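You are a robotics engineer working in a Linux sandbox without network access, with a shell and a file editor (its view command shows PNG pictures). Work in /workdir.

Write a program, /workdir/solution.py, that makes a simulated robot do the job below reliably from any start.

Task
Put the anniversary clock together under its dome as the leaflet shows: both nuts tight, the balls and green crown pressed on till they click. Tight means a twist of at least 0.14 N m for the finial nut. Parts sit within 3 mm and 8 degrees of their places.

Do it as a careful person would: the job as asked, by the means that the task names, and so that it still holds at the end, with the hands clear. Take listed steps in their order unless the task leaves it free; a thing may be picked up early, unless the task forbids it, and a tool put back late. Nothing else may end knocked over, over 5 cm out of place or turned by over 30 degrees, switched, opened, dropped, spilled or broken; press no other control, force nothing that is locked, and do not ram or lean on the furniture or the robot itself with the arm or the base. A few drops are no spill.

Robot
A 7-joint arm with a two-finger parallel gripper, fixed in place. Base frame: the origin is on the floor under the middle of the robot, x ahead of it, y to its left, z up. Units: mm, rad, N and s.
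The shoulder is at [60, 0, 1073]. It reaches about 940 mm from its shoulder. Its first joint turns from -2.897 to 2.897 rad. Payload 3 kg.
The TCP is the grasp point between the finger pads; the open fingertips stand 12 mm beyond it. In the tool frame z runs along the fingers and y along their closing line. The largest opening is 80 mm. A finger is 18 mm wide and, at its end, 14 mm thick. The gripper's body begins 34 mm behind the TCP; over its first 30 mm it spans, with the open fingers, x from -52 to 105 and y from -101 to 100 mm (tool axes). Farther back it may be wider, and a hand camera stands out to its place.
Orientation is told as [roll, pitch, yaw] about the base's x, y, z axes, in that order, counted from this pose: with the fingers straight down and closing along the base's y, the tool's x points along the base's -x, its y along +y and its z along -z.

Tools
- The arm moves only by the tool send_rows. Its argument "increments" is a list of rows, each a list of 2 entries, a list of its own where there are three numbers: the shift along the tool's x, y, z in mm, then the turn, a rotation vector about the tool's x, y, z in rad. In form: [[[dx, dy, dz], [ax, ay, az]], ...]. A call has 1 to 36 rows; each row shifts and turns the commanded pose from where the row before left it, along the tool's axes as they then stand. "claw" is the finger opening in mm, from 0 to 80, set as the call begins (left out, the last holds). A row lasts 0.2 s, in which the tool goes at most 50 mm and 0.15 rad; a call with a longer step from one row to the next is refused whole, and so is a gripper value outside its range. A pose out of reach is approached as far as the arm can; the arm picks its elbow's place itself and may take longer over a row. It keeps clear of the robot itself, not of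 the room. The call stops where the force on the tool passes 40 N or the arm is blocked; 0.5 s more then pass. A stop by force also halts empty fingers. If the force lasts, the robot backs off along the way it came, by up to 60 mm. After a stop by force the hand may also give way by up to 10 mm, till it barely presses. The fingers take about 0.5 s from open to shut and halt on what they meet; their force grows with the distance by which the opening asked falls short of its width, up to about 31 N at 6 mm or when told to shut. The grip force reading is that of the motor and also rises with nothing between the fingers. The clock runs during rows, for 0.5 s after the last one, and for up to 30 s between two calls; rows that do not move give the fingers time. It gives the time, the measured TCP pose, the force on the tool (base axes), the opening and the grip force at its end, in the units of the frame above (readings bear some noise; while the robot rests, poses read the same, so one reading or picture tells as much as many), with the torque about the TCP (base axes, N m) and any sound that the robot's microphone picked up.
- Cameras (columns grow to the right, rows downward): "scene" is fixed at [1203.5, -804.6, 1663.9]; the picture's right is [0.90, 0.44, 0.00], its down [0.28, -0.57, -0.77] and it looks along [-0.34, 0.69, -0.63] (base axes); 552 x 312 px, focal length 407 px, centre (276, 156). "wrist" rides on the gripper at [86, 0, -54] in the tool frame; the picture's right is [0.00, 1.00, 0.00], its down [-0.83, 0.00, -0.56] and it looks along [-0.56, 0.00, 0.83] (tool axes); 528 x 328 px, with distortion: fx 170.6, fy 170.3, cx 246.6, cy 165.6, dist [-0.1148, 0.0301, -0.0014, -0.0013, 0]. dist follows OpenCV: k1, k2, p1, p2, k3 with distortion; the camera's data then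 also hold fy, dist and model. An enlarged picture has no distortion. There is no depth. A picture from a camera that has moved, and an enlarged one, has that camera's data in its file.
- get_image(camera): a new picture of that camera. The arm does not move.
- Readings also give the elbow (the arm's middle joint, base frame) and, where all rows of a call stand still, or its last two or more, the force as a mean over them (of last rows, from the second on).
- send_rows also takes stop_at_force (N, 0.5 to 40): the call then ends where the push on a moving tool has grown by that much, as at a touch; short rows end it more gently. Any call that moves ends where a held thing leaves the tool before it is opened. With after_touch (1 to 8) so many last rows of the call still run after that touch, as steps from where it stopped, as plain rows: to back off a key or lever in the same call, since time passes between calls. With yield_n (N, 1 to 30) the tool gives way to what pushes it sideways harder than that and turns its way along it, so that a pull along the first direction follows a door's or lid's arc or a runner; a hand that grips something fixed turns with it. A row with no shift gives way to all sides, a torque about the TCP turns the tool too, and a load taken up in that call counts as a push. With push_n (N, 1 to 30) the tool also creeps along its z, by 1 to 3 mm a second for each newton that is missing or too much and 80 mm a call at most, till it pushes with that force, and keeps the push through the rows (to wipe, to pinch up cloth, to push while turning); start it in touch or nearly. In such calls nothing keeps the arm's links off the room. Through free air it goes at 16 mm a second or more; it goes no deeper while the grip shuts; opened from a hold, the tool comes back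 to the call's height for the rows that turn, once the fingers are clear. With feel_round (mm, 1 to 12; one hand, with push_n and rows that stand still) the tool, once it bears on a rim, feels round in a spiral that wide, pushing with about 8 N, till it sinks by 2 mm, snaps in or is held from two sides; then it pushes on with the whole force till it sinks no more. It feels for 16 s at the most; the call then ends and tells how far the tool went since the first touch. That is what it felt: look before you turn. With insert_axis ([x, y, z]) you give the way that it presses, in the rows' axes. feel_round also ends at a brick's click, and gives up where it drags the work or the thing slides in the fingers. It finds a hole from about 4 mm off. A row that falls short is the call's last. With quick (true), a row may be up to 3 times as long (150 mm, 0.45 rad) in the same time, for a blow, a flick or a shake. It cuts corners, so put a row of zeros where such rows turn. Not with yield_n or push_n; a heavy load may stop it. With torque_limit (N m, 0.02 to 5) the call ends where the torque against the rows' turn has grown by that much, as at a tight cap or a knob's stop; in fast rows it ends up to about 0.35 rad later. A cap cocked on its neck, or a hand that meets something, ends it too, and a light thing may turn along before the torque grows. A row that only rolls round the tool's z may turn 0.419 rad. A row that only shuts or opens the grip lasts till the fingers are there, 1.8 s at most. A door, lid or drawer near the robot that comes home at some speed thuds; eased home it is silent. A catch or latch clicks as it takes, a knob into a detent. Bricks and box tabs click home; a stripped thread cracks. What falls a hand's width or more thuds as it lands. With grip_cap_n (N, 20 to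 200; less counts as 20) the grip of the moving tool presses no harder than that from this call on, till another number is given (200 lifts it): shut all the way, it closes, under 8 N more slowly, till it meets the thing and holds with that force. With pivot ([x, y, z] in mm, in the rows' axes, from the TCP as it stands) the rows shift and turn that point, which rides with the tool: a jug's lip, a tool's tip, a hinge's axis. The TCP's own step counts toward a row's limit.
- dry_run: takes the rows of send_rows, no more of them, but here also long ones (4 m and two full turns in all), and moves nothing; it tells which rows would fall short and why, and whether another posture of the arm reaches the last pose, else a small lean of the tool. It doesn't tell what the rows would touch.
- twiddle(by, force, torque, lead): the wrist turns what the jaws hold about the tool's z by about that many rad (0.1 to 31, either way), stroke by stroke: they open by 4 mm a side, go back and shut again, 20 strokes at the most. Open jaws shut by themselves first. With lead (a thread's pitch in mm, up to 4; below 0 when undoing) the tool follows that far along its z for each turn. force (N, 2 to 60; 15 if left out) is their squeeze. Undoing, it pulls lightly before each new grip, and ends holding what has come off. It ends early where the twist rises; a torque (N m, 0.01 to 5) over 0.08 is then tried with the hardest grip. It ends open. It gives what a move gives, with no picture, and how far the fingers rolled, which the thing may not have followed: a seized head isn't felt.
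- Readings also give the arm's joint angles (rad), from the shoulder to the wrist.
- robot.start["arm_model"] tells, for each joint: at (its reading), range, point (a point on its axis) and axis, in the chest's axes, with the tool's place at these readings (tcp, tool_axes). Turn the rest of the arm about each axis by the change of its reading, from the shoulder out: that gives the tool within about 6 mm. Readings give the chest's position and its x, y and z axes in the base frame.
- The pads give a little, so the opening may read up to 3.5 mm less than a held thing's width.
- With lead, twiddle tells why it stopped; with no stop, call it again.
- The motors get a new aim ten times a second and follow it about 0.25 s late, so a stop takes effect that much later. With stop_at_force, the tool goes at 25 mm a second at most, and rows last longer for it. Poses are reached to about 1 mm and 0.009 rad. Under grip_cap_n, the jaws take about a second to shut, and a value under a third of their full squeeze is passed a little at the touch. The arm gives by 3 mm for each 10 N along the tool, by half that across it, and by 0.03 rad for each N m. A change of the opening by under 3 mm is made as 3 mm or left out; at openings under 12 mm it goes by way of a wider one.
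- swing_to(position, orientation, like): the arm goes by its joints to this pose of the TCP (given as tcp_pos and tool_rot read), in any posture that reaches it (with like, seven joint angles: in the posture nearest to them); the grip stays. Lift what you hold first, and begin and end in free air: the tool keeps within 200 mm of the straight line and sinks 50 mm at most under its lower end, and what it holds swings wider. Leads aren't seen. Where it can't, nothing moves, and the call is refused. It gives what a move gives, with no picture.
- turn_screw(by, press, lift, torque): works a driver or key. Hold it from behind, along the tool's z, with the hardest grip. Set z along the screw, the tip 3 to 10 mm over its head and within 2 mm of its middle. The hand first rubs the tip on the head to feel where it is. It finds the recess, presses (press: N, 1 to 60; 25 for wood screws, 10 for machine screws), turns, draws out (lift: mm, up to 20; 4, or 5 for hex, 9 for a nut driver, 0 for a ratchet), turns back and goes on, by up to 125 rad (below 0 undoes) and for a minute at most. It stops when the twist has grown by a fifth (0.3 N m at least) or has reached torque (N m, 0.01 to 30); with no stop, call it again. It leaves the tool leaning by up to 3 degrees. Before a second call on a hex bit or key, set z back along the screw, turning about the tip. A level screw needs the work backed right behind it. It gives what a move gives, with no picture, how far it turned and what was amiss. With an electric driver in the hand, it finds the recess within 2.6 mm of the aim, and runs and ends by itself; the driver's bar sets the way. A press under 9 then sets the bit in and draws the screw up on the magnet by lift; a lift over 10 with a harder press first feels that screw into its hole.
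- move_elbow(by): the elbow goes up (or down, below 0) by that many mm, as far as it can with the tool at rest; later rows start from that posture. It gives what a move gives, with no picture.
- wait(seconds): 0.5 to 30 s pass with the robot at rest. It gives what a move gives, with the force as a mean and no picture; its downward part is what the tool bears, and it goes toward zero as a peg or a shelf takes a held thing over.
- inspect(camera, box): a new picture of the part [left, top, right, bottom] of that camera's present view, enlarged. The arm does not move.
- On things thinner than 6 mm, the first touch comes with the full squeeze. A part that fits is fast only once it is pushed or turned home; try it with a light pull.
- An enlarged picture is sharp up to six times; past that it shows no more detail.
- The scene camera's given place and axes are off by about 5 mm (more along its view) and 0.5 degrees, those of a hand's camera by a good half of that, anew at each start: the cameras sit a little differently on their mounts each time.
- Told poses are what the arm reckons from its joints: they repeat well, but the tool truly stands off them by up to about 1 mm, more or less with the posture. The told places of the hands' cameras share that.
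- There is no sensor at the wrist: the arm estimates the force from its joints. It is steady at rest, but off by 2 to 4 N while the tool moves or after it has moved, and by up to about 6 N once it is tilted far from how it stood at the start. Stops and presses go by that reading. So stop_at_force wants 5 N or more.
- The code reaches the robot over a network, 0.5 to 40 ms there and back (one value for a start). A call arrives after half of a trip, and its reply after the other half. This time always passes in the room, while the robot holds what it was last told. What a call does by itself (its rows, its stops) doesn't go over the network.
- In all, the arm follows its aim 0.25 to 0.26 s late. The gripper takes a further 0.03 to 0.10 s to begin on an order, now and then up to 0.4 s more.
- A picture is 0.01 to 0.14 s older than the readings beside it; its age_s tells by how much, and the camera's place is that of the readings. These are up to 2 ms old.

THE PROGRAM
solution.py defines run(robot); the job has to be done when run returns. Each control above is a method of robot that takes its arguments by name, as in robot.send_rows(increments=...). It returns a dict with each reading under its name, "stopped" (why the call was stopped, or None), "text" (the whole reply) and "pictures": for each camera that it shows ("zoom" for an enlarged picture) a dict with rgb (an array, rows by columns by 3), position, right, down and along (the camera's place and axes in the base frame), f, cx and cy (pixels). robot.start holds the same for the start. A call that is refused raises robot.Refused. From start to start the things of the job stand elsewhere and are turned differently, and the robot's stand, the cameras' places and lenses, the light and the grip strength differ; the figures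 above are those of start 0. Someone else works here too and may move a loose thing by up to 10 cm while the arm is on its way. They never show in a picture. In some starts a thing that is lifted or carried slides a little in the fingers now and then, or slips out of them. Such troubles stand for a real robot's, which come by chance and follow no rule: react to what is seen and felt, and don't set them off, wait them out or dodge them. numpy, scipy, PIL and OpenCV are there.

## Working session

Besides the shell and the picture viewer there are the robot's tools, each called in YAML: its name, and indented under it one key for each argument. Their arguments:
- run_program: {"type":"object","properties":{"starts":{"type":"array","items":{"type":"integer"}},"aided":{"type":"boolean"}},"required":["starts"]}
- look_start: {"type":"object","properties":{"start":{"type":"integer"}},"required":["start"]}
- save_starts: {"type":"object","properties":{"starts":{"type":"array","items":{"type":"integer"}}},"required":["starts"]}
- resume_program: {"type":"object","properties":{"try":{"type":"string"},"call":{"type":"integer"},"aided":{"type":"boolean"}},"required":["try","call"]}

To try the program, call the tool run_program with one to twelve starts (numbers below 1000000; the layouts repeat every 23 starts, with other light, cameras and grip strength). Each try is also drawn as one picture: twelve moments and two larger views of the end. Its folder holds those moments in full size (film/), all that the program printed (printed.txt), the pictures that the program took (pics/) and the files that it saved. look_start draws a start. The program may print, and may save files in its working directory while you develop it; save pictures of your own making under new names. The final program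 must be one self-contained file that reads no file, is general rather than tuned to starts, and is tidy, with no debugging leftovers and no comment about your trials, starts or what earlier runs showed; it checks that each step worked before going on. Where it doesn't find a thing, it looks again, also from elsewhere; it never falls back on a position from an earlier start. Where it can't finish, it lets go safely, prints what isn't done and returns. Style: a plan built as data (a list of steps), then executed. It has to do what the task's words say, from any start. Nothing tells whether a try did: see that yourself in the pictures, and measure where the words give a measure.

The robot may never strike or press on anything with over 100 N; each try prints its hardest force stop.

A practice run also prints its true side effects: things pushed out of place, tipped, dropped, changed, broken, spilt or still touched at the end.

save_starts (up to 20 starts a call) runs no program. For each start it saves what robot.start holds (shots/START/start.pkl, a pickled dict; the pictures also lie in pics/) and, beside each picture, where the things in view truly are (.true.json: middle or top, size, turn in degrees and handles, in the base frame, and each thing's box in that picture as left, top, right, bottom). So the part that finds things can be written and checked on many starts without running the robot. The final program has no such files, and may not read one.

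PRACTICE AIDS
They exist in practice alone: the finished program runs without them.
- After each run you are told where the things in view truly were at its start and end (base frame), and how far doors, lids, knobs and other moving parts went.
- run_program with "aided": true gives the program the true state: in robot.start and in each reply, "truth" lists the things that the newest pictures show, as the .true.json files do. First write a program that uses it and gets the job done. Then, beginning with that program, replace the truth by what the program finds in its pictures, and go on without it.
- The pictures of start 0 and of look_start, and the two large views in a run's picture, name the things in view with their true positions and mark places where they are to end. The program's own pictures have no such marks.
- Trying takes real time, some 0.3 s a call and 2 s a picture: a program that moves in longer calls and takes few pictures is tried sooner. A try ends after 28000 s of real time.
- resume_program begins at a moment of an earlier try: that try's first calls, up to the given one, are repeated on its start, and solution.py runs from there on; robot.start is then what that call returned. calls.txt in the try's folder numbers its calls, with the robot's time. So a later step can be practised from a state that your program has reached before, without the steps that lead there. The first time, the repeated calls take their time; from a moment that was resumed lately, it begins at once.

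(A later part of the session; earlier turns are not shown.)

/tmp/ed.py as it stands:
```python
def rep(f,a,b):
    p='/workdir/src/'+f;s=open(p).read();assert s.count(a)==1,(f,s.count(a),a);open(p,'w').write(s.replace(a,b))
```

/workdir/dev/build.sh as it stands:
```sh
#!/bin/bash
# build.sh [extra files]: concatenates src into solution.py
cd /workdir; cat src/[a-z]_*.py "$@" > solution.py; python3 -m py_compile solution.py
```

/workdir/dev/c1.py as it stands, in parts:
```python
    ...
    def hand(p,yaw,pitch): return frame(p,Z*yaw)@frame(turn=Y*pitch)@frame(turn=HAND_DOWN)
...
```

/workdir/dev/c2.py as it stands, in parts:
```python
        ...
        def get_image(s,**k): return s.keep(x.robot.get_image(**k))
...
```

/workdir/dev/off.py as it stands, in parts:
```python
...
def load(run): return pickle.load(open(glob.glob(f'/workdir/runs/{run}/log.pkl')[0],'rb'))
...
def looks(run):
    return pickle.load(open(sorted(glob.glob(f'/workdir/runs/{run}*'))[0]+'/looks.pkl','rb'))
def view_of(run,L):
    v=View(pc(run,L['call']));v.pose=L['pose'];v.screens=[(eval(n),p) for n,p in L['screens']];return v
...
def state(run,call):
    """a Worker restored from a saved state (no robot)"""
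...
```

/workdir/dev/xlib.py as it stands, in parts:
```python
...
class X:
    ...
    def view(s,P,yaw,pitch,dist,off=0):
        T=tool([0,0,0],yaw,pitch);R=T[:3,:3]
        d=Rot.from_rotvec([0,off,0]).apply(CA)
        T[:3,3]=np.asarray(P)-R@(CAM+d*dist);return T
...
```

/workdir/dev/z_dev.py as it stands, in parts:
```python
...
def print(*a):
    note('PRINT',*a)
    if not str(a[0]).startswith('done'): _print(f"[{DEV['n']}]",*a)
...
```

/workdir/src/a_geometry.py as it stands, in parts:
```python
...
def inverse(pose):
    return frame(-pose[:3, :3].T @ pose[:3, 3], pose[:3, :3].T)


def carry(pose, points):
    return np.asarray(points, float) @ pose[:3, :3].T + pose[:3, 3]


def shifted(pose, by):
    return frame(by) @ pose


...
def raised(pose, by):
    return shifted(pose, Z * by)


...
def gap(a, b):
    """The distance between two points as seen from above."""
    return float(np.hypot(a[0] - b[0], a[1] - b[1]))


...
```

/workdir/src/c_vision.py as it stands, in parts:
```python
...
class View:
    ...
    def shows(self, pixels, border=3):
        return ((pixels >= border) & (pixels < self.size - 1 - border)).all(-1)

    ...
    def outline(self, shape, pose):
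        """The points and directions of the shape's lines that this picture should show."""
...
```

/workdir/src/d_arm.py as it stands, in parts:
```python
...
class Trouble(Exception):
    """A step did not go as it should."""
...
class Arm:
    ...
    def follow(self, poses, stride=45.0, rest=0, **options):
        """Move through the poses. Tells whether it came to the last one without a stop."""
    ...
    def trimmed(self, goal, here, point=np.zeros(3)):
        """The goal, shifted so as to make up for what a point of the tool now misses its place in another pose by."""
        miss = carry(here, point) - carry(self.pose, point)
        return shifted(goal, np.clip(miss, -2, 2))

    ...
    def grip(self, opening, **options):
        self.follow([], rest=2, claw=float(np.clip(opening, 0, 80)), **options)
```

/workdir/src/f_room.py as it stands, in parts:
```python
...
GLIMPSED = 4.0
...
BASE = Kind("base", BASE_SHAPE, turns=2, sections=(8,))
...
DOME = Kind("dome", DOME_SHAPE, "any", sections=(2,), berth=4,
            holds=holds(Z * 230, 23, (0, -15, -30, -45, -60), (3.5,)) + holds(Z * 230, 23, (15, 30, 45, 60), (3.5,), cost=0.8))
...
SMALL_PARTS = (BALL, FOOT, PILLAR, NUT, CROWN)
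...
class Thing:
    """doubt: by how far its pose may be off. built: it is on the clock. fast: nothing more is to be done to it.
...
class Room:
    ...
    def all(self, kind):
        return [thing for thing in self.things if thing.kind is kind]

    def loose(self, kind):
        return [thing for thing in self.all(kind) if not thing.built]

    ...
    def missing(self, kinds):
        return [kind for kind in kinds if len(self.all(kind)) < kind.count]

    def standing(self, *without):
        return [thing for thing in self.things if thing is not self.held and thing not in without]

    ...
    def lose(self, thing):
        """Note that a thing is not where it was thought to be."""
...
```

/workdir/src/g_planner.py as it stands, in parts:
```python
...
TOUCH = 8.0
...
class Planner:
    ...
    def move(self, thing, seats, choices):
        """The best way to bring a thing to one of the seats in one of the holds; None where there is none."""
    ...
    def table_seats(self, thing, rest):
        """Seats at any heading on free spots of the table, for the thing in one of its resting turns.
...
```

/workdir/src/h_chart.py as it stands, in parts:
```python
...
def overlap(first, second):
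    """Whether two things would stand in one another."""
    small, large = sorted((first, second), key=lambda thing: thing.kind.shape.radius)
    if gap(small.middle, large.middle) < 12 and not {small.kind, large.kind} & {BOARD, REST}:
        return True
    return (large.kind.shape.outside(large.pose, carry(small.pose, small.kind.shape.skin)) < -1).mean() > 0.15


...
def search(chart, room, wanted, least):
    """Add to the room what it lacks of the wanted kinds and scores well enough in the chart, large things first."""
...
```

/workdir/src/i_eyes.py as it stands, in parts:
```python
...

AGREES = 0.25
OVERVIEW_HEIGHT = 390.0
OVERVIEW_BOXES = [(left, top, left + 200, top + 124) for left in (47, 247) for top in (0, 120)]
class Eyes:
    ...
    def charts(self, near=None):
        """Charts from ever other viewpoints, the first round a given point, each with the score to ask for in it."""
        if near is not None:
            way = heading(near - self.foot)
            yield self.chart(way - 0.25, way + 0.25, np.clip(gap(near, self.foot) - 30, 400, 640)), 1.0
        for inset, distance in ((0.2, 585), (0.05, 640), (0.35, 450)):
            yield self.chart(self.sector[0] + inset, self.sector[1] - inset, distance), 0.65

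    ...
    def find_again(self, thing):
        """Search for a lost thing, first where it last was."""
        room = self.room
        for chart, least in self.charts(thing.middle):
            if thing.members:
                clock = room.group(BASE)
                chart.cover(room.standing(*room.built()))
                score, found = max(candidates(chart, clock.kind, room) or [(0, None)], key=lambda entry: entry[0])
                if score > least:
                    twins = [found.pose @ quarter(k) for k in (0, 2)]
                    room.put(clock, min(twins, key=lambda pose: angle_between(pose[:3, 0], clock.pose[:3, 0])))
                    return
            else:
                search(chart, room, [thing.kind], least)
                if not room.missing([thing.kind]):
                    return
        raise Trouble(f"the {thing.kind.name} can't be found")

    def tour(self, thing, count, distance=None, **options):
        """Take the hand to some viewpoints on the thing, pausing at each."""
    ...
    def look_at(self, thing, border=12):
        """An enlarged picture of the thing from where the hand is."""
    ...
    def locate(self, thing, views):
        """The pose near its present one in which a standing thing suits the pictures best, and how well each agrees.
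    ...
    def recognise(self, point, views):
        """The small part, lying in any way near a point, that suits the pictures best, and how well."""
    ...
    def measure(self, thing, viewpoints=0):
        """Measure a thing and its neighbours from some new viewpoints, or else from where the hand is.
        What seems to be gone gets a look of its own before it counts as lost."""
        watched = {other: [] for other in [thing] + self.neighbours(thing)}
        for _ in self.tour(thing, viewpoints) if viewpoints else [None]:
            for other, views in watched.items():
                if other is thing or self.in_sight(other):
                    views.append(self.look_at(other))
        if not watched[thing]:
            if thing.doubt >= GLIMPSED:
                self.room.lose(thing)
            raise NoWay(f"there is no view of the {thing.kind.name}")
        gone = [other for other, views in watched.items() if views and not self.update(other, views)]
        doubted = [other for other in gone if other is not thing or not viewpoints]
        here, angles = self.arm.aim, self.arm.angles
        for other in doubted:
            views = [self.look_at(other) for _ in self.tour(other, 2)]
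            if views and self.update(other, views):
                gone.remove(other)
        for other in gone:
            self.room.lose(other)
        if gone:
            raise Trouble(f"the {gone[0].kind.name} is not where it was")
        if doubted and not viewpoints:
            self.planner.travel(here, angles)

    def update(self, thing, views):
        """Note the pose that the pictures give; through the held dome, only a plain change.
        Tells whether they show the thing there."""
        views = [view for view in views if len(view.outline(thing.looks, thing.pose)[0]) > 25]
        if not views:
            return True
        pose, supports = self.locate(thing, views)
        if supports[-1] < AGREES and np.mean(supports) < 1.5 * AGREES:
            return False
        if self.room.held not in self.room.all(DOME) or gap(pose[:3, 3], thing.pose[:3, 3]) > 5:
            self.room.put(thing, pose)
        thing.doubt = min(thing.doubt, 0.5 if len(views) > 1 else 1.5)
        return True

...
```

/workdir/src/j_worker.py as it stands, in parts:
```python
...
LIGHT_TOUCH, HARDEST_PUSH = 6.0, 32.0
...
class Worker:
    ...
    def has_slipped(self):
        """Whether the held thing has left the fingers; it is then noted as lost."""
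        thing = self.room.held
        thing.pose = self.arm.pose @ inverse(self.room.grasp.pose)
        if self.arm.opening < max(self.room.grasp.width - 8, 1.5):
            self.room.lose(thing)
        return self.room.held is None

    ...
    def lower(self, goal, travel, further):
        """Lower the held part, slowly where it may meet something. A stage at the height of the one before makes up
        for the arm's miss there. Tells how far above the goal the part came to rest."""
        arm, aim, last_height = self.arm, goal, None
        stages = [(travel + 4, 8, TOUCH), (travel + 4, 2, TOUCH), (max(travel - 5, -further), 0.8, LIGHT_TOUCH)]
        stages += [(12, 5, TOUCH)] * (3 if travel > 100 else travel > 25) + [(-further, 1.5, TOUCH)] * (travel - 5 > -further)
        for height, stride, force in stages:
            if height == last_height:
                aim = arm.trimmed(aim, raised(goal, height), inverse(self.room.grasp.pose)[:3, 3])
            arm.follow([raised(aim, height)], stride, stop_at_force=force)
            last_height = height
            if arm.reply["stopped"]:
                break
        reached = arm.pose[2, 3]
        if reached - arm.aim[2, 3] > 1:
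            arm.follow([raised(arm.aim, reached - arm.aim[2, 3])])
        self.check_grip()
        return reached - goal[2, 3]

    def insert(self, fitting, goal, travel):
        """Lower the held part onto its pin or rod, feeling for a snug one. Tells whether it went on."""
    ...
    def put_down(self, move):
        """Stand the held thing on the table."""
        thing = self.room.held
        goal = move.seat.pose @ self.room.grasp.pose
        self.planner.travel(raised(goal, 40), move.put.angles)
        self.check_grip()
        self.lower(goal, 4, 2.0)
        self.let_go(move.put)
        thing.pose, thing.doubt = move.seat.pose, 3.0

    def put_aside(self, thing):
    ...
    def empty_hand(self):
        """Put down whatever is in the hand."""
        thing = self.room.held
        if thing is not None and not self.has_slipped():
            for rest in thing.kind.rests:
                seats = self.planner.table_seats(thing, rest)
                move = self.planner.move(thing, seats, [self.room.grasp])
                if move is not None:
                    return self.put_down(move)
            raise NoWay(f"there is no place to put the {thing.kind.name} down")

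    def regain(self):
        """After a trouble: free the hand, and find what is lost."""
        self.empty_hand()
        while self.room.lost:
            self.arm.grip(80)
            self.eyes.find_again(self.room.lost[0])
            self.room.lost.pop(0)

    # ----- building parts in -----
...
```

```bash
cd /workdir && cat > /tmp/e3.py <<'EOF'
exec(open('/tmp/ed.py').read())
rep('i_eyes.py','AGREES = 0.25\n','AGREES, SURE = 0.25, 0.47\n')
rep('i_eyes.py','''        for other in doubted:
            views = [self.look_at(other) for _ in self.tour(other, 2)]
            if views and self.update(other, views):
                gone.remove(other)
        for other in gone:''','''        gone = [other for other in gone if other not in doubted or not self.confirm(other)]
        for other in gone:''')
rep('i_eyes.py','''    def update(self, thing, views):
        """Note the pose that the pictures give; through the held dome, only a plain change.
        Tells whether they show the thing there."""
        views = [view for view in views if len(view.outline(thing.looks, thing.pose)[0]) > 25]
        if not views:
            return True
        pose, supports = self.locate(thing, views)
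        if supports[-1] < AGREES and np.mean(supports) < 1.5 * AGREES:
            return False
''','''    def confirm(self, thing):
        """Give a thing a look of its own. Tells whether it shows."""
        views = [self.look_at(thing) for _ in self.tour(thing, 2)]
        return bool(views) and self.update(thing, views)

    def update(self, thing, views):
        """Note the pose that the pictures give; through the held dome, only a plain change.
        Tells whether they show the thing there. Another part that it was taken for is noted instead."""
        views = [view for view in views if len(view.outline(thing.looks, thing.pose)[0]) > 25]
        if not views:
            return True
        pose, supports = self.locate(thing, views)
        if thing.kind in SMALL_PARTS and not thing.built and np.mean(supports) < SURE:
            if len(views) == 1 and thing.doubt >= GLIMPSED:
                return False
            other, support = self.recognise(thing.middle, views) if len(views) > 1 else (None, 0)
            if support > max(SURE, np.mean(supports) + 0.15):
                if any(overlap(other, known) for known in self.room.standing(thing)):
                    return False
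                if other.kind is not thing.kind:
                    self.room.things.append(other)
                    return False
                pose, supports = other.pose, [support]
        if supports[-1] < AGREES and np.mean(supports) < 1.5 * AGREES:
            return False
''')
rep('i_eyes.py','''        """Search for a lost thing, first where it last was."""
        room = self.room
        for chart, least in self.charts(thing.middle):
''','''        """Search for a lost thing, first where it last was."""
        room = self.room
        for chart, least in self.charts(thing.middle):
''')
rep('i_eyes.py','''                search(chart, room, [thing.kind], least)
                if not room.missing([thing.kind]):
                    return
        raise Trouble(f"the {thing.kind.name} can't be found")
''','''                search(chart, room, [lost.kind for lost in room.lost], least)
                if not room.missing([thing.kind]) or thing.kind in SMALL_PARTS and self.look_among(thing, SMALL_PARTS):
                    return
        raise Trouble(f"the {thing.kind.name} can't be found")

    def look_among(self, thing, kinds):
        """Look closely at the parts that were only glimpsed, till one turns out to be the lost thing. Tells whether one did."""
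        room = self.room
        glimpsed = [other for kind in kinds for other in room.loose(kind) if other.doubt >= GLIMPSED]
        for other in sorted(glimpsed, key=lambda other: gap(other.middle, thing.middle)):
            if room.missing([thing.kind]) and not self.confirm(other):
                room.lose(other)
        return not room.missing([thing.kind])
''')
rep('j_worker.py','''        self.empty_hand()
        while self.room.lost:
            self.arm.grip(80)
            self.eyes.find_again(self.room.lost[0])
            self.room.lost.pop(0)
''','''        room = self.room
        self.empty_hand()
        while room.lost:
            thing = room.lost[0]
            self.arm.grip(80)
            surplus = [kind for kind in SMALL_PARTS if len(room.all(kind)) > kind.count]
            if thing.members or not self.eyes.look_among(thing, surplus):
                self.eyes.find_again(thing)
            room.lost.pop(0)
''')
rep('j_worker.py','''        """Put down whatever is in the hand."""
        thing = self.room.held
        if thing is not None and not self.has_slipped():
            for rest in thing.kind.rests:
                seats = self.planner.table_seats(thing, rest)
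''','''        """Put down whatever is in the hand; from just over the table, where the hand can't get lower."""
        thing = self.room.held
        if thing is not None and not self.has_slipped():
            for drop, rest in itertools.product((0, 5, 12, 25), thing.kind.rests):
                seats = [replace(seat, pose=raised(seat.pose, drop), slide=drop) for seat in self.planner.table_seats(thing, rest)]
''')
rep('j_worker.py','''        thing.pose, thing.doubt = move.seat.pose, 3.0
''','''        thing.pose, thing.doubt = raised(move.seat.pose, -move.seat.slide), 3.0
''')
EOF
python3 /tmp/e3.py; grep -n "update base\|held dome\|update dome\|lower\|height dome" runs/044_start25/trace.txt | tail -14 | cut -c1-220;  grep -n "update base\|held dome\|update dome\|lower\|height dome" runs/044_start26/trace.txt | tail -9 | cut -c1-220; grep -n "update base\|held dome\|update dome\|lower\|height dome" runs/044_start33/trace.txt | tail -9 | cut -c1-220; cat src/b_parts.py | grep -n -i "dome\|BASE_SHAPE\|PLINTH" 
```

```text
1284:   # update base 1 True [0.79] [643.01, 225.01, 739.63] ERR [1.0, 0.0, -0.9] tilt 0/0 yaw 131/-49.0
1290:   # lower -> 0.73 ERR [-0.3, 0.6, 0.1] tilt 0/0 yaw -49/-49.0
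1304:   # update base 2 True [0.72, 0.71] [642.83, 225.04, 739.52] ERR [0.8, 0.0, -1.0] tilt 0/0 yaw 131/-49.0
1333:   # update base 1 True [0.87] [642.64, 224.11, 739.45] ERR [0.6, -0.9, -1.0] tilt 0/0 yaw 130/-49.0
1339:   # lower -> 2.01 ERR [0.0, 0.5, -0.4] tilt 0/1 yaw 55/-125.0
1351:   # update base 2 True [0.7, 0.69] [642.96, 225.32, 739.27] ERR [1.0, 0.3, -1.2] tilt 0/0 yaw 131/-49.0
1375:   # update base 2 True [0.71, 0.7] [642.91, 225.05, 739.28] ERR [0.9, 0.0, -1.2] tilt 0/0 yaw 131/-49.0
1383:   # update dome 2 True [0.73, 0.77] [859.25, 107.49, 739.76] ERR [0.2, 0.5, -0.1] tilt 0/0 yaw 0/-106.0
1390:   # update dome 1 True [0.72] [858.06, 107.22, 740.0] ERR [-0.9, 0.2, 0.1] tilt 0/0 yaw 0/-106.0
1397:   # held dome [0.72] in tool [57.87, -0.34, 225.9] [-0.25, 0.0, -0.97] ERR [-0.8, 0.4, 0.5] tilt 0/0 yaw -0/-106.0
1403:   # held dome [0.7] in tool [56.39, -0.25, 226.25] [-0.24, 0.0, -0.97] ERR [-0.2, 0.2, 0.3] tilt 0/0 yaw 10/-95.0
1405:   # update base 1 True [0.48] [642.91, 225.05, 739.28] ERR [0.9, 0.0, -1.2] tilt 0/0 yaw 131/-49.0
1413:   # lower -> 0.85 ERR [-0.7, -0.5, 0.3] tilt 0/0 yaw 10/-95.0
1418:   # height dome 1.5 ERR [-2.1, 0.0, -0.6] tilt 0/0 yaw 11/-95.0
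2770:   # lower -> 3.27 ERR [-0.6, 0.1, 1.9] tilt 0/0 yaw 27/-166.0
2785:   # update base 2 True [0.68, 0.62] [493.13, 503.42, 738.99] ERR [0.1, 0.4, -1.5] tilt 0/0 yaw 133/-47.0
2790:   # update dome 2 True [0.72, 0.76] [817.57, 240.48, 739.8] ERR [-0.4, 0.5, -0.1] tilt 0/0 yaw 0/-120.0
2795:   # update dome 1 True [0.67] [818.11, 240.2, 739.62] ERR [0.1, 0.2, -0.2] tilt 0/0 yaw 0/-120.0
2801:   # held dome [0.72] in tool [58.65, 0.18, 225.48] [-0.25, -0.0, -0.97] ERR [-0.2, 0.5, -0.4] tilt 0/0 yaw -0/-120.0
2807:   # held dome [0.72] in tool [57.58, 0.32, 225.63] [-0.24, -0.0, -0.97] ERR [-0.2, 0.1, -0.0] tilt 0/0 yaw 28/-92.0
2809:   # update base 1 True [0.45] [493.13, 503.42, 738.99] ERR [0.1, 0.4, -1.5] tilt 0/0 yaw 133/-47.0
2817:   # lower -> 0.96 ERR [-0.1, -0.3, 0.1] tilt 0/0 yaw 28/-92.0
2822:   # height dome 1.5 ERR [-1.9, -0.6, -0.9] tilt 0/0 yaw 28/-92.0
1110:   # lower -> 7.45 ERR [0.2, 0.1, -1.1] tilt 0/0 yaw 122/-57.0
1128:   # update base 2 True [0.66, 0.64] [479.53, 522.79, 739.25] ERR [0.5, 0.8, -1.3] tilt 0/0 yaw 48/-132.0
1134:   # update dome 2 True [0.78, 0.8] [798.6, 373.41, 739.44] ERR [-0.4, 0.4, -0.4] tilt 0/0 yaw 0/26.0
1141:   # update dome 1 True [0.76] [798.52, 372.53, 739.69] ERR [-0.5, -0.5, -0.2] tilt 0/0 yaw 0/26.0
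1147:   # held dome [0.77] in tool [57.85, 0.2, 225.4] [-0.25, -0.0, -0.97] ERR [-0.8, -0.4, -0.5] tilt 0/0 yaw -0/25.0
1154:   # held dome [0.64] in tool [54.24, 0.49, 232.17] [-0.23, -0.0, -0.97] ERR [0.1, 1.2, -3.5] tilt 1/0 yaw 18/40.0
1156:   # update base 1 True [0.45] [479.53, 522.79, 739.25] ERR [0.5, 0.8, -1.3] tilt 0/0 yaw 48/-132.0
1164:   # lower -> -2.96 ERR [0.1, 0.7, -3.6] tilt 0/0 yaw 18/40.0
1169:   # height dome -0.5 ERR [0.5, -1.2, -0.6] tilt 0/0 yaw 18/40.0
7:ROD_X, ROD_TOP, PLINTH_TOP = 48.0, 121.0, 31.0
24:BASE_SHAPE = Shape(
25:    [Lathe([(81.6, 0), (81.6, 8.5), (75, 21.1), (64.75, 21.11), (64.75, 27.4), (61.8, PLINTH_TOP)], smooth=(0, 1, 3)),
26:     Lathe([(6.2, PLINTH_TOP), (6.2, 33.8)], smooth=(0,)), pin(2.2, 33.8, 60)]
27:    + [Lathe([(3, PLINTH_TOP), (3, 105), (3, ROD_TOP - 1.2), (1.8, ROD_TOP)], frame(X * side * ROD_X), smooth=(0, 2))
49:DOME_SHAPE = Shape(
```

```bash
cd /workdir && sed -n 1398,1425p runs/044_start25/trace.txt | cut -c1-230;  sed -n 2804,2824p runs/044_start26/trace.txt | cut -c1-230; sed -n 49,56p src/b_parts.py; grep -n "def trimmed" -A14 src/d_arm.py; for r in runs/04[1-4]_*; do echo $r $(grep "height dome" $r/trace.txt | tail -1 | cut -c1-60) $(grep "update base" $r/trace.txt | tail -1 | sed 's/.*ERR//' | cut -c1-22); done
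```

```text
   # move dome 0.0s ('cost', 0.19, 'slide', 0, 'open', 23.0, 37, 'take z', [0.25, 0.07, -0.97], 'put z', [0.23, 0.11, -0.97], 'in tool', [57.9, -0.3, 225.9])
997 swing_to {} -> 1603.4 [858.0, 106.9, 1114.5] [0.004, -0.26, 0.256] F[-0.6, -0.4, -5.2] w23.5 []
998 swing_to {} -> 1604.8 [764.4, 181.1, 1185.6] [0.005, -0.255, 0.346] F[0.8, -1.5, -3.5] w23.5 []
999 swing_to {} -> 1606.1 [642.2, 225.1, 1224.2] [-0.002, -0.25, 0.441] F[0.7, -2.3, -4.6] w23.5 []
1000 inspect {'camera': 'wrist', 'box': [29, 1, 466, 273]} ->    F w pic360
   # held dome [0.7] in tool [56.39, -0.25, 226.25] [-0.24, 0.0, -0.97] ERR [-0.2, 0.2, 0.3] tilt 0/0 yaw 10/-95.0
1001 inspect {'camera': 'wrist', 'box': [167, 0, 323, 97]} ->    F w pic361
   # update base 1 True [0.48] [642.91, 225.05, 739.28] ERR [0.9, 0.0, -1.2] tilt 0/0 yaw 131/-49.0
1002 send_rows {'increments': 4, 'stop_at_force': 8.0} -> 1608.5 [642.1, 225.3, 1193.9] [0.002, -0.244, 0.442] F[1.9, -0.1, -4.9] w23.5 []
1003 send_rows {'increments': 1, 'stop_at_force': 8.0} -> 1609.3 [643.5, 224.3, 1193.7] [0.002, -0.244, 0.44] F[0.2, -0.2, -5.3] w23.5 []
1004 send_rows {'increments': 12, 'stop_at_force': 6.0} -> 1612.2 [643.6, 223.8, 1184.8] [0.002, -0.244, 0.442] F[0.7, -1.0, -3.3] w23.5 []
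1005 send_rows {'increments': 36, 'stop_at_force': 8.0} -> 1619.9 [643.8, 224.9, 1005.9] [0.002, -0.244, 0.442] F[1.2, -0.8, -3.4] w23.5 []
1006 send_rows {'increments': 1, 'stop_at_force': 8.0} -> 1620.6 [642.5, 225.0, 1007.1] [0.002, -0.244, 0.442] F[1.8, 0.8, -5.1] w23.5 []
1007 send_rows {'increments': 1, 'stop_at_force': 8.0} -> 1621.3 [643.4, 224.8, 1006.3] [0.002, -0.244, 0.442] F[0.0, -0.2, -3.5] w23.5 []
1008 send_rows {'increments': 14, 'stop_at_force': 8.0} -> 1624.1 [643.6, 225.1, 995.3] [0.002, -0.249, 0.441] F[-0.6, 0.5, -1.9] w23.5 ["stopped in row 11: the force on the tool changed by as much as was asked; the commanded pose
   # lower -> 0.85 ERR [-0.7, -0.5, 0.3] tilt 0/0 yaw 10/-95.0
   # insert -> True dome [1.1, 0.25, 0.85]
1009 send_rows {'increments': 2, 'claw': 37.0} -> 1625.2 [643.6, 225.1, 995.3] [0.002, -0.249, 0.441] F[0.0, 0.0, 0.7] w36.7 []
1010 send_rows {'increments': 6} -> 1626.9 [628.6, 217.0, 1062.7] [0.002, -0.249, 0.441] F[0.4, 0.3, -1.0] w36.7 []
1011 inspect {'camera': 'wrist', 'box': [95, 8, 399, 197]} ->    F w pic362
   # height dome 1.5 ERR [-2.1, 0.0, -0.6] tilt 0/0 yaw 11/-95.0
   # PRINT done: set the dome over the clock
   # end set the dome over the clock True 42s real 3s cpu
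   # ===== look the clock over
   # STATE 1011
1012 inspect {'camera': 'wrist', 'box': [172, 59, 319, 150]} ->    F w pic363
   # height movement -0.5 ERR [0.5, 0.7, -1.0] tilt 0/0 yaw -49/-49.0
1013 inspect {'camera': 'wrist', 'box': [196, 94, 298, 158]} ->    F w pic364
2315 swing_to {} -> 2753.4 [674.7, 405.2, 1177.8] [-0.004, -0.25, 0.506] F[0.0, 0.0, -4.6] w23.6 []
2316 swing_to {} -> 2755.4 [494.4, 503.8, 1225.0] [0.0, -0.249, 0.749] F[1.3, -0.3, -5.8] w23.6 []
2317 inspect {'camera': 'wrist', 'box': [18, 0, 471, 281]} ->    F w pic1056
   # held dome [0.72] in tool [57.58, 0.32, 225.63] [-0.24, -0.0, -0.97] ERR [-0.2, 0.1, -0.0] tilt 0/0 yaw 28/-92.0
2318 inspect {'camera': 'wrist', 'box': [169, 0, 321, 94]} ->    F w pic1057
   # update base 1 True [0.45] [493.13, 503.42, 738.99] ERR [0.1, 0.4, -1.5] tilt 0/0 yaw 133/-47.0
2319 send_rows {'increments': 4, 'stop_at_force': 8.0} -> 2757.7 [494.8, 504.0, 1192.6] [-0.002, -0.239, 0.749] F[-0.6, 0.5, -4.9] w23.6 []
2320 send_rows {'increments': 1, 'stop_at_force': 8.0} -> 2758.4 [494.7, 505.6, 1193.3] [-0.002, -0.241, 0.749] F[-0.3, 0.3, -5.6] w23.6 []
2321 send_rows {'increments': 12, 'stop_at_force': 6.0} -> 2761.4 [494.9, 505.3, 1184.7] [-0.002, -0.241, 0.749] F[0.6, 0.2, -5.5] w23.6 []
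2322 send_rows {'increments': 36, 'stop_at_force': 8.0} -> 2769.1 [495.0, 504.9, 1006.6] [-0.002, -0.241, 0.749] F[0.1, 0.3, -5.4] w23.6 []
2323 send_rows {'increments': 1, 'stop_at_force': 8.0} -> 2769.9 [493.7, 504.9, 1005.5] [-0.002, -0.241, 0.749] F[0.3, 0.5, -5.7] w23.6 []
2324 send_rows {'increments': 1, 'stop_at_force': 8.0} -> 2770.7 [494.8, 504.5, 1006.2] [-0.002, -0.241, 0.749] F[0.4, 0.2, -6.8] w23.6 []
2325 send_rows {'increments': 14, 'stop_at_force': 8.0} -> 2773.5 [495.6, 505.1, 994.8] [0.0, -0.248, 0.749] F[-0.5, -0.7, -4.3] w23.6 ["stopped in row 12: the force on the tool changed by as much as was asked; the commanded pose 
   # lower -> 0.96 ERR [-0.1, -0.3, 0.1] tilt 0/0 yaw 28/-92.0
   # insert -> True dome [1.63, 0.92, 0.96]
2326 send_rows {'increments': 2, 'claw': 37.0} -> 2774.8 [495.6, 505.1, 994.8] [0.0, -0.248, 0.749] F[-0.1, -0.1, -1.6] w36.8 []
2327 send_rows {'increments': 6} -> 2776.5 [481.9, 493.3, 1062.7] [0.0, -0.248, 0.749] F[1.5, 0.4, -1.1] w36.8 []
2328 inspect {'camera': 'wrist', 'box': [90, 2, 399, 194]} ->    F w pic1058
   # height dome 1.5 ERR [-1.9, -0.6, -0.9] tilt 0/0 yaw 28/-92.0
   # PRINT done: set the dome over the clock
   # end set the dome over the clock True 42s real 3s cpu
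DOME_SHAPE = Shape(
    [Lathe([(69, 0), (69, 2.5)], smooth=(0,)), Lathe([(67.3, 2.5), (67.3, 145.3)], smooth=(0, 1)),
     Sphere(67.3, frame(Z * 145.3)),
     Lathe([(11.7, 209.5), (11.7, 212.7), (5.3, 216.2), (5.3, 221.3), (11.45, 225.6), (11.45, 235), (6, 240.3)],
           smooth=(0,))], step=2.0, through=[Rings([(67, 2.5)])])
BOARD_SHAPE = Shape([Prism(rectangle(110, 55), 0, BOARD_TOP)]
                    + [pin(2.4, BOARD_TOP, 19, x, y) for x in (-75, -25, 25, 75) for y in (-26, 26)], step=3.0)
REST_SHAPE = Shape([Prism(rectangle(60, 30), 0, 5.2)] + [Prism(rectangle(4, 30, (x, 0)), 5.2, 17) for x in (-34, 34)],
155:    def trimmed(self, goal, here, point=np.zeros(3)):
156-        """The goal, shifted so as to make up for what a point of the tool now misses its place in another pose by."""
157-        miss = carry(here, point) - carry(self.pose, point)
158-        return shifted(goal, np.clip(miss, -2, 2))
159-
160-    def feel(self):
161-        """Push lightly straight down, feeling round till what is held sinks as far as it goes."""
162-        self.call("send_rows", increments=[[[0, 0, 0], [0, 0, 0]]] * 5, push_n=8, feel_round=4,
163-                  insert_axis=(-self.pose[2, :3]).tolist())
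164-
165-    def grip(self, opening, **options):
166-        self.follow([], rest=2, claw=float(np.clip(opening, 0, 80)), **options)
runs/041_start0 # height dome 1.0 ERR [1.4, 0.0, -1.0] tilt 0/0 yaw 1/-16 [-0.6, 0.0, -1.7] til
runs/041_start11 # height dome -1.0 ERR [-1.3, -1.4, -0.9] tilt 0/0 yaw 31 [-0.5, -1.6, -1.4] ti
runs/041_start13 # height dome -1.0 ERR [0.2, 1.0, 0.7] tilt 0/0 yaw 122/- [-0.8, 1.0, 0.1] tilt
runs/041_start14 # height dome -1.0 ERR [-2.5, 0.5, -0.0] tilt 0/0 yaw -16 [-0.5, -0.5, -0.7] ti
runs/041_start6 [0.4, -0.5, -0.9] til
runs/041_start9 # height dome 0.0 ERR [0.0, -0.5, -0.1] tilt 0/0 yaw 99/6 [-1.6, 0.5, -1.0] til
runs/042_start12 # height dome -1.0 ERR [0.3, -1.0, 0.6] tilt 0/0 yaw 123/ [2.3, -1.0, -0.0] til
runs/042_start16
runs/042_start17 # height dome -1.5 ERR [0.3, -1.0, 0.4] tilt 0/0 yaw 25/- [-0.7, -0.0, -0.3] ti
runs/042_start19 # height dome 1.5 ERR [0.5, 0.9, 0.1] tilt 0/0 yaw 31/-90 [-0.5, -0.1, -0.5] ti
runs/042_start29 # height dome 0.5 ERR [-1.0, 0.3, -0.6] tilt 0/0 yaw 35/3 [-0.1, 0.1, -1.5] til
runs/042_start43 # height dome 0.5 ERR [0.9, 0.3, -0.1] tilt 0/0 yaw -180/ [-0.0, 0.5, -1.0] til
runs/043_start16 # height dome 0.5 ERR [-0.2, -1.1, -0.3] tilt 0/0 yaw 33/ [0.8, -1.1, -0.9] til
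runs/043_start24 # height dome 0.0 ERR [-0.0, -0.8, 0.2] tilt 0/0 yaw 15/9 [-1.0, 0.2, -0.4] til
runs/043_start30 # height dome 0.0 ERR [0.0, -0.7, -1.2] tilt 0/0 yaw 27/- [0.0, 0.3, -1.9] tilt
runs/043_start33 [-0.1, 0.1, -1.8] til
runs/043_start38 # height dome 1.5 ERR [-0.3, -0.1, -0.3] tilt 0/0 yaw 44/ [-1.3, -0.1, -1.0] ti
runs/043_start41 # height dome -1.0 ERR [-0.7, 1.2, -0.5] tilt 0/0 yaw 4/- [0.3, 0.2, -1.1] tilt
runs/044_start25 # height dome 1.5 ERR [-2.1, 0.0, -0.6] tilt 0/0 yaw 11/- [0.9, 0.0, -1.2] tilt
runs/044_start26 # height dome 1.5 ERR [-1.9, -0.6, -0.9] tilt 0/0 yaw 28/ [0.1, 0.4, -1.5] tilt
runs/044_start27 # height dome 0.5 ERR [-0.4, 1.0, -1.9] tilt 0/0 yaw 118/ [-0.4, 0.0, -2.6] til
runs/044_start33 # height dome -0.5 ERR [0.5, -1.2, -0.6] tilt 0/0 yaw 18/ [0.5, 0.8, -1.3] tilt
runs/044_start44 # height dome -1.0 ERR [0.5, -1.1, 0.6] tilt 0/0 yaw -167 [0.5, -0.1, -0.1] til
runs/044_start45 [0.9, -2.3, 0.2] tilt
```

```bash
cd /workdir && for r in runs/0[23]*_* runs/040_*; do if grep -q "height dome" $r/trace.txt 2>/dev/null; then echo $r $(grep "height dome" $r/trace.txt | tail -1 | cut -c1-50) "|" $(grep "update base" $r/trace.txt | tail -1 | sed 's/.*ERR//' | cut -c1-22) "|" $(grep "insert -> .* dome" $r/trace.txt | tail -1|cut -c5-); fi; done; ls runs/044_start25; cat dev/resume.py
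```

```text
runs/034_start5 # height dome 0.0 ERR [-1.6, -0.3, -0.2] tilt 0 | [0.4, -0.3, -0.8] til |
runs/034_start8 # height dome -0.5 ERR [-1.0, 2.5, -0.1] tilt 0 | [-0.0, 1.5, -0.7] til |
runs/038_start10 # height dome 0.0 ERR [-2.4, 0.9, 0.4] tilt 0/0 | [-0.4, 0.9, -0.2] til | insert -> True dome [1.69, -0.32, 2.08]
runs/038_start13 # height dome -3.0 ERR [-2.8, -20.3, -7.7] tilt | [0.2, 1.7, -0.3] tilt | insert -> True dome [-0.77, 0.83, 4.72]
runs/038_start3 # height dome -0.5 ERR [2.7, 1.5, -0.4] tilt 0/ | [0.7, 0.5, -1.1] tilt | insert -> True dome [-1.83, -1.96, 1.33]
runs/039_start0 # height dome -0.5 ERR [-1.5, 0.1, -0.4] tilt 0 | [-0.5, -0.1, -1.3] ti | insert -> True dome [-0.38, -2.1, -0.47]
runs/039_start15 # height dome -0.5 ERR [0.3, -0.9, -0.1] tilt 0 | [0.3, 1.1, -0.8] tilt | insert -> True dome [0.19, 0.85, -2.75]
runs/039_start2 # height dome 1.0 ERR [-0.6, 0.6, -0.8] tilt 0/ | [1.4, 0.6, -1.4] tilt | insert -> True dome [-0.65, -0.66, 0.75]
runs/039_start4 # height dome -1.0 ERR [-3.0, 1.3, 0.6] tilt 0/ | [-1.0, 1.3, 0.3] tilt | insert -> True dome [3.17, -0.52, -0.14]
runs/040_start1 # height dome -1.0 ERR [1.0, 0.1, -0.1] tilt 0/ | [1.0, 0.1, -0.8] tilt | insert -> True dome [-1.42, -0.89, 0.15]
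runs/040_start18 # height dome 1.5 ERR [-2.3, 1.3, -1.9] tilt 0/ | [1.1, -0.1, -2.8] til | insert -> True dome [0.85, 0.11, 0.75]
runs/040_start21 # height dome -0.5 ERR [0.3, -0.3, -0.2] tilt 0 | [-0.7, -0.3, -0.8] ti | insert -> True dome [-0.82, 0.33, -0.15]
runs/040_start22 # height dome 0.0 ERR [2.1, 0.7, -0.1] tilt 0/0 | [1.1, 0.7, -0.7] tilt | insert -> True dome [-0.92, -1.55, 0.48]
runs/040_start7 # height dome -0.5 ERR [-0.9, -2.0, -1.5] tilt | [0.1, -1.0, -2.2] til | insert -> True dome [-0.23, 0.66, 0.05]
calls.txt
film
film.png
looks.pkl
pics
printed.txt
solution.py
states.pkl
trace.txt
import sys,pickle,glob,subprocess,base64,zlib
run,call,count=sys.argv[1],int(sys.argv[2]),int(sys.argv[3])
S=pickle.load(open(sorted(glob.glob(f'/workdir/runs/{run}*'))[0]+'/states.pkl','rb'))[call]
open('/tmp/z_res.py','w').write(f"import base64,zlib\nRESUME=(pickle.loads(zlib.decompress(base64.b64decode({base64.b64encode(zlib.compress(pickle.dumps(S)))!r}))),{count})\n")
subprocess.run(['/workdir/dev/build.sh','dev/z_dev.py','/tmp/z_res.py']);print(S['tag'])
```

```bash
cd /workdir && grep -n "look_among\|def recognise\|def confirm" src/*.py && sed -n '/^class Arm/,$p' src/d_arm.py && cat > dev/r2.py <<'EOF'
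import sys,time;sys.path.insert(0,'/workdir/dev')
from off import *
for d in sorted(glob.glob('/workdir/runs/04[1-4]_*')):
    run=os.path.basename(d)
    Ls=[L for L in looks(run) if L['kind']=='dome' and L['why']=='height_over']
    if not Ls: continue
    L=Ls[-1];v=view_of(run,L);SS=pickle.load(open(d+'/states.pkl','rb'));w=state(run,max(SS))
    base=w.room.all(BASE)[0]
    pd,sd=w.eyes.locate(Thing(DOME,L['prior'],built=True),[v])
    v2=view_of(run,L);v2.screens=[]
    pb,sb=w.eyes.locate(Thing(BASE,base.pose,built=True),[v2])
    t={x['name']:np.array(x['centre']) for x in L['truth']}
    print(run,'dome-base seen',(pd-pb)[:3,3].round(1),'dome-noted',(pd-L['prior'])[:2,3].round(1),np.round(sd,2),np.round(sb,2),'true',(t['glass dome']-t['clock base'])[:2])
EOF
OMP_NUM_THREADS=1 python3 dev/r2.py
```

```text
src/i_eyes.py:87:                if not room.missing([thing.kind]) or thing.kind in SMALL_PARTS and self.look_among(thing, SMALL_PARTS):
src/i_eyes.py:91:    def look_among(self, thing, kinds):
src/i_eyes.py:154:    def recognise(self, point, views):
src/i_eyes.py:188:    def confirm(self, thing):
src/j_worker.py:171:            if thing.members or not self.eyes.look_among(thing, surplus):
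class Arm:
    """Sends the robot's calls and keeps its newest readings."""

    def __init__(self, robot):
        self.robot = robot
        self.joints = Joints(robot.start)
        self.clicks = 0
        self.take(robot.start)
        self.aim = self.pose

    def take(self, reply):
        self.reply = reply
        self.pose = frame(reply["tcp_pos"], Rotation.from_euler("xyz", reply["tool_rot"]).as_matrix() @ HAND_DOWN)
        self.angles = np.array(reply["joint angles"])
        self.opening = reply["grip_width"]
        self.force = np.array(reply.get("mean force", reply["force"]), float)
        self.clicks += "snap" in str(reply.get("heard"))
        return reply

    def call(self, tool, **arguments):
        """Use a control that leaves the arm's aim wherever the tool ends."""
        reply = self.take(getattr(self.robot, tool)(**arguments))
        self.aim = self.pose
        return reply

    def follow(self, poses, stride=45.0, rest=0, **options):
        """Move through the poses. Tells whether it came to the last one without a stop."""
        steps = []
        for pose in poses:
            steps += between(steps[-1] if steps else self.aim, pose, stride)
        steps += [steps[-1] if steps else self.aim] * rest
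        while steps:
            batch, steps = steps[:36], steps[36:]
            moves = [inverse(before) @ after for before, after in zip([self.aim] + batch, batch)]
            rows = [[move[:3, 3].tolist(), Rotation.from_matrix(move[:3, :3]).as_rotvec().tolist()] for move in moves]
            self.take(self.robot.send_rows(increments=rows, **options))
            self.aim = batch[-1]
            if self.reply["stopped"] or "out of reach" in self.reply["text"]:
                self.aim = self.pose
                return False
        return True

    def swing(self, pose, angles):
        """Go to the pose by the joints, ending in the given posture. Tells whether it came there."""
        orientation = Rotation.from_matrix(pose[:3, :3] @ HAND_DOWN).as_euler("xyz")
        try:
            self.call("swing_to", position=pose[:3, 3].tolist(), orientation=orientation.tolist(), like=angles.tolist())
        except self.robot.Refused:
            return self.follow([*self.joints.forward(joint_line(self.angles, angles))[0][:-1], pose], stop_at_force=15)
        if self.reply["stopped"]:
            return False
        self.aim = pose
        return True

    def trimmed(self, goal, here, point=np.zeros(3)):
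        """The goal, shifted so as to make up for what a point of the tool now misses its place in another pose by."""
        miss = carry(here, point) - carry(self.pose, point)
        return shifted(goal, np.clip(miss, -2, 2))

    def feel(self):
        """Push lightly straight down, feeling round till what is held sinks as far as it goes."""
        self.call("send_rows", increments=[[[0, 0, 0], [0, 0, 0]]] * 5, push_n=8, feel_round=4,
                  insert_axis=(-self.pose[2, :3]).tolist())

    def grip(self, opening, **options):
        self.follow([], rest=2, claw=float(np.clip(opening, 0, 80)), **options)
041_start0 dome-base seen [-2.5  1.5 22.1] dome-noted [-2.3  0.9] [0.77] [0.4] true [-2.  0.]
041_start11 dome-base seen [ 9.8  1.9 23.6] dome-noted [2.3 1.1] [0.83] [0.29] true [0. 0.]
041_start13 dome-base seen [-8.1  5.6 22.8] dome-noted [-0.1 -1.2] [0.64] [0.22] true [-1.  0.]
041_start14 dome-base seen [ 4.7  1.6 20.8] dome-noted [ 2.3 -0.9] [0.64] [0.21] true [ 2. -1.]
041_start9 dome-base seen [-1.4  0.6 22.4] dome-noted [-0.6  0.3] [0.77] [0.46] true [-3.  1.]
042_start12 dome-base seen [-0.3  7.3 22. ] dome-noted [ 1.1 -0.4] [0.65] [0.25] true [2. 0.]
042_start17 dome-base seen [-2.6  5.1 22.9] dome-noted [-1.   0.1] [0.72] [0.27] true [-1.  1.]
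042_start19 dome-base seen [ 7.3  4.7 22.3] dome-noted [-0.5 -0.4] [0.81] [0.25] true [-1. -1.]
042_start29 dome-base seen [ 1.6 -0.7 23.7] dome-noted [ 1.5 -0.5] [0.76] [0.43] true [1. 0.]
042_start43 dome-base seen [-0.  -0.3 21.5] dome-noted [ 0.1 -0.4] [0.69] [0.37] true [-1.  0.]
043_start16 dome-base seen [ 3.2  0.8 21.4] dome-noted [-0.3 -0.5] [0.76] [0.32] true [1. 0.]
043_start24 dome-base seen [-0.7 -0.4 22. ] dome-noted [-0.7 -0.2] [0.72] [0.23] true [-1.  1.]
043_start30 dome-base seen [ 0.1  5.6 23.9] dome-noted [-0.4 -0.9] [0.71] [0.37] true [0. 1.]
043_start38 dome-base seen [ 4.9 -3.4 22.5] dome-noted [-0.1  0.1] [0.76] [0.38] true [-1.  0.]
043_start41 dome-base seen [-0.6 -0.1 22.2] dome-noted [-0.7 -0.1] [0.7] [0.32] true [ 1. -1.]
044_start25 dome-base seen [ 1.4  6.2 23.5] dome-noted [1.  0.2] [0.74] [0.33] true [3. 0.]
044_start26 dome-base seen [ 3.2 -3.7 22.4] dome-noted [ 0.8 -0. ] [0.68] [0.31] true [2. 1.]
044_start27 dome-base seen [ 0.1 -1.6 22.3] dome-noted [-0.6 -0.7] [0.67] [0.54] true [ 0. -1.]
044_start33 dome-base seen [ 6.2  1.4 23.6] dome-noted [-1.5  0.9] [0.74] [0.31] true [0. 2.]
044_start44 dome-base seen [ 0.5  0.8 21.6] dome-noted [0.5 0.1] [0.64] [0.51] true [0. 1.]
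```

```bash
cd /workdir && cat > solution.py <<'EOF'
import numpy as np
from scipy.spatial.transform import Rotation
def run(robot):
    R=Rotation.from_euler('xyz',robot.start['tool_rot']).as_matrix()@np.diag([-1,1,-1.])
    def go(d,n=4,**k):
        return robot.send_rows(increments=[[(R.T@np.array(d,float)/n).tolist(),[0,0,0]]]*n,**k)
    def truth(tag):
        t={x['name']:x for x in robot.get_image(camera='scene')['truth']}
        d,b=t['glass dome'],t['clock base'];print(tag,np.array(d['centre'])-b['centre'],b['centre'],d['tilt'])
    go([0,0,-8])
    for a in np.radians([0,180,90,270,45,225,135,315]):
        u=np.array([np.cos(a),np.sin(a),0])
        go(6*u,6);r=go([0,0,-3.5],4)
        go([0,0,0],3,claw=40);truth(f'{np.degrees(a):.0f} {r["force"]}')
        go(-3.5*u);go([0,0,0],3,claw=0);go([0,0,3.5]);go(-2.5*u)
EOF
sed -n '1005,1009p' runs/044_start25/calls.txt | cut -c1-150
```

```text
1005 1619.9 s send_rows
1006 1620.6 s send_rows
1007 1621.3 s send_rows
1008 1624.1 s send_rows
1009 1625.2 s send_rows
```

resume_program:
  try: "044_start25"
  call: 1007
  aided: true

```text
start 25: the program ran to its end; ended at 1700 s after 65 calls; force stops 0; side effects: ac dome is still touched; picture: runs/045_start25/film.png
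truly, at the start (base frame, mm): clock base middle [642.0, 225.0, 801.0], turned -50.0 degrees; pendulum middle [540.0, 51.0, 769.0], turned 175.0 degrees; pillar foot middle [406.0, 385.0, 746.0], turned -61.0 degrees; clock pillar middle [467.0, 414.0, 771.0], turned -79.0 degrees; pillar foot middle [587.0, 421.0, 746.0], turned 67.0 degrees; clock pillar middle [346.0, 235.0, 782.0], turned -72.0 degrees; clock platform middle [424.0, 134.0, 747.0], turned 96.0 degrees; clock movement middle [752.0, 313.0, 781.0], turned -49.0 degrees; glass dome middle [859.0, 107.0, 860.0], turned -106.0 degrees; pendulum ball middle [186.0, 367.0, 750.0], turned 106.0 degrees; finial nut middle [758.0, -80.0, 749.0], turned -110.0 degrees; finial nut middle [764.0, 15.0, 749.0], turned 43.0 degrees; clock crown middle [545.0, 370.0, 748.0], turned 91.0 degrees; clock parts board middle [341.0, 291.0, 749.0], turned -40.0 degrees
truly, at the end (base frame, mm): clock base middle [642.0, 225.0, 801.0], turned -49.0 degrees; pendulum middle [643.0, 225.0, 804.0], turned -50.0 degrees; pillar foot middle [612.0, 261.0, 777.0], turned -117.0 degrees; clock pillar middle [611.0, 262.0, 814.0], turned -97.0 degrees; pillar foot middle [674.0, 188.0, 777.0], turned 45.0 degrees; clock pillar middle [674.0, 188.0, 814.0], turned -88.0 degrees; clock platform middle [642.0, 224.0, 852.0], turned 131.0 degrees; clock movement middle [642.0, 224.0, 891.0], turned -49.0 degrees; glass dome middle [643.0, 224.0, 885.0], turned -91.0 degrees; pendulum ball middle [660.0, 205.0, 789.0], turned -54.0 degrees; pendulum ball middle [626.0, 245.0, 789.0], turned 150.0 degrees; pendulum ball middle [623.0, 208.0, 789.0], turned -148.0 degrees; finial nut middle [611.0, 261.0, 865.0], turned 89.0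 degrees; finial nut middle [674.0, 189.0, 865.0], turned -116.0 degrees; clock crown middle [642.0, 224.0, 940.0], turned -125.0 degrees; clock leaflet middle [893.0, 384.0, 873.0], turned -46.0 degrees
0 [-1.5, -0.3, -2.3] [ 1.  0. 81.] [642.0, 225.0, 801.0] 0
180 [2.6, -1.0, -1.2] [ 0.  0. 81.] [642.0, 225.0, 801.0] 0
90 [0.4, -0.1, 0.4] [ 0.  1. 81.] [642.0, 225.0, 801.0] 0
270 [1.5, 2.3, -1.2] [ 1.  0. 81.] [642.0, 225.0, 801.0] 0
45 [-2.1, -0.6, 2.4] [ 0.  0. 81.] [642.0, 225.0, 801.0] 0
225 [1.7, 0.7, -0.3] [ 1.  1. 81.] [642.0, 225.0, 801.0] 0
135 [0.5, -3.1, -2.7] [-1.  1. 81.] [642.0, 225.0, 801.0] 0
315 [-1.8, 1.0, -0.6] [ 2.  0. 81.] [642.0, 225.0, 801.0] 0
```

```bash
cd /workdir && cat > /tmp/e4.py <<'EOF'
exec(open('/tmp/ed.py').read())
rep('j_worker.py','''        for the arm's miss there. Tells how far above the goal the part came to rest."""
        arm, aim, last_height = self.arm, goal, None
        stages = [(travel + 4, 8, TOUCH), (travel + 4, 2, TOUCH), (max(travel - 5, -further), 0.8, LIGHT_TOUCH)]
        stages += [(12, 5, TOUCH)] * (3 if travel > 100 else travel > 25) + [(-further, 1.5, TOUCH)] * (travel - 5 > -further)
        for height, stride, force in stages:
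            if height == last_height:
                aim = arm.trimmed(aim, raised(goal, height), inverse(self.room.grasp.pose)[:3, 3])
            arm.follow([raised(aim, height)], stride, stop_at_force=force)
            last_height = height
            if arm.reply["stopped"]:
                break
        reached = arm.pose[2, 3]
''','''        for the arm's miss there; the dome, which no pin guides, is set down anew till it lands on its place.
        Tells how far above the goal the part came to rest."""
        arm, aim, last_height = self.arm, goal, None
        underside = inverse(self.room.grasp.pose)[:3, 3]
        stages = [(travel + 4, 8, TOUCH), (travel + 4, 2, TOUCH), (max(travel - 5, -further), 0.8, LIGHT_TOUCH)]
        stages += [(12, 5, TOUCH)] * ((travel > 25) + (travel > 100)) + [(-further, 1.5, TOUCH)] * (travel - 5 > -further)
        for height, stride, force in stages:
            if height == last_height:
                aim = arm.trimmed(aim, raised(goal, height), underside)
            arm.follow([raised(aim, height)], stride, stop_at_force=force)
            last_height = height
            if arm.reply["stopped"]:
                break
        for _ in range(3 * (travel > 100)):
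            miss = carry(goal, underside) - carry(arm.pose, underside)
            if miss[2] > -5 and 0.7 < gap(miss, (0, 0)) < 4:
                aim = shifted(aim, miss * (0.8, 0.8, 0))
                arm.follow([raised(aim, 6 - miss[2])], 2, stop_at_force=15)
                arm.follow([raised(aim, -further)], 1.5, stop_at_force=TOUCH)
        reached = arm.pose[2, 3]
''')
EOF
python3 /tmp/e4.py; grep -n "def gap" -A3 src/a_geometry.py; dev/build.sh dev/z_dev.py
```

```text
82:def gap(a, b):
83-    """The distance between two points as seen from above."""
84-    return float(np.hypot(a[0] - b[0], a[1] - b[1]))
85-
```

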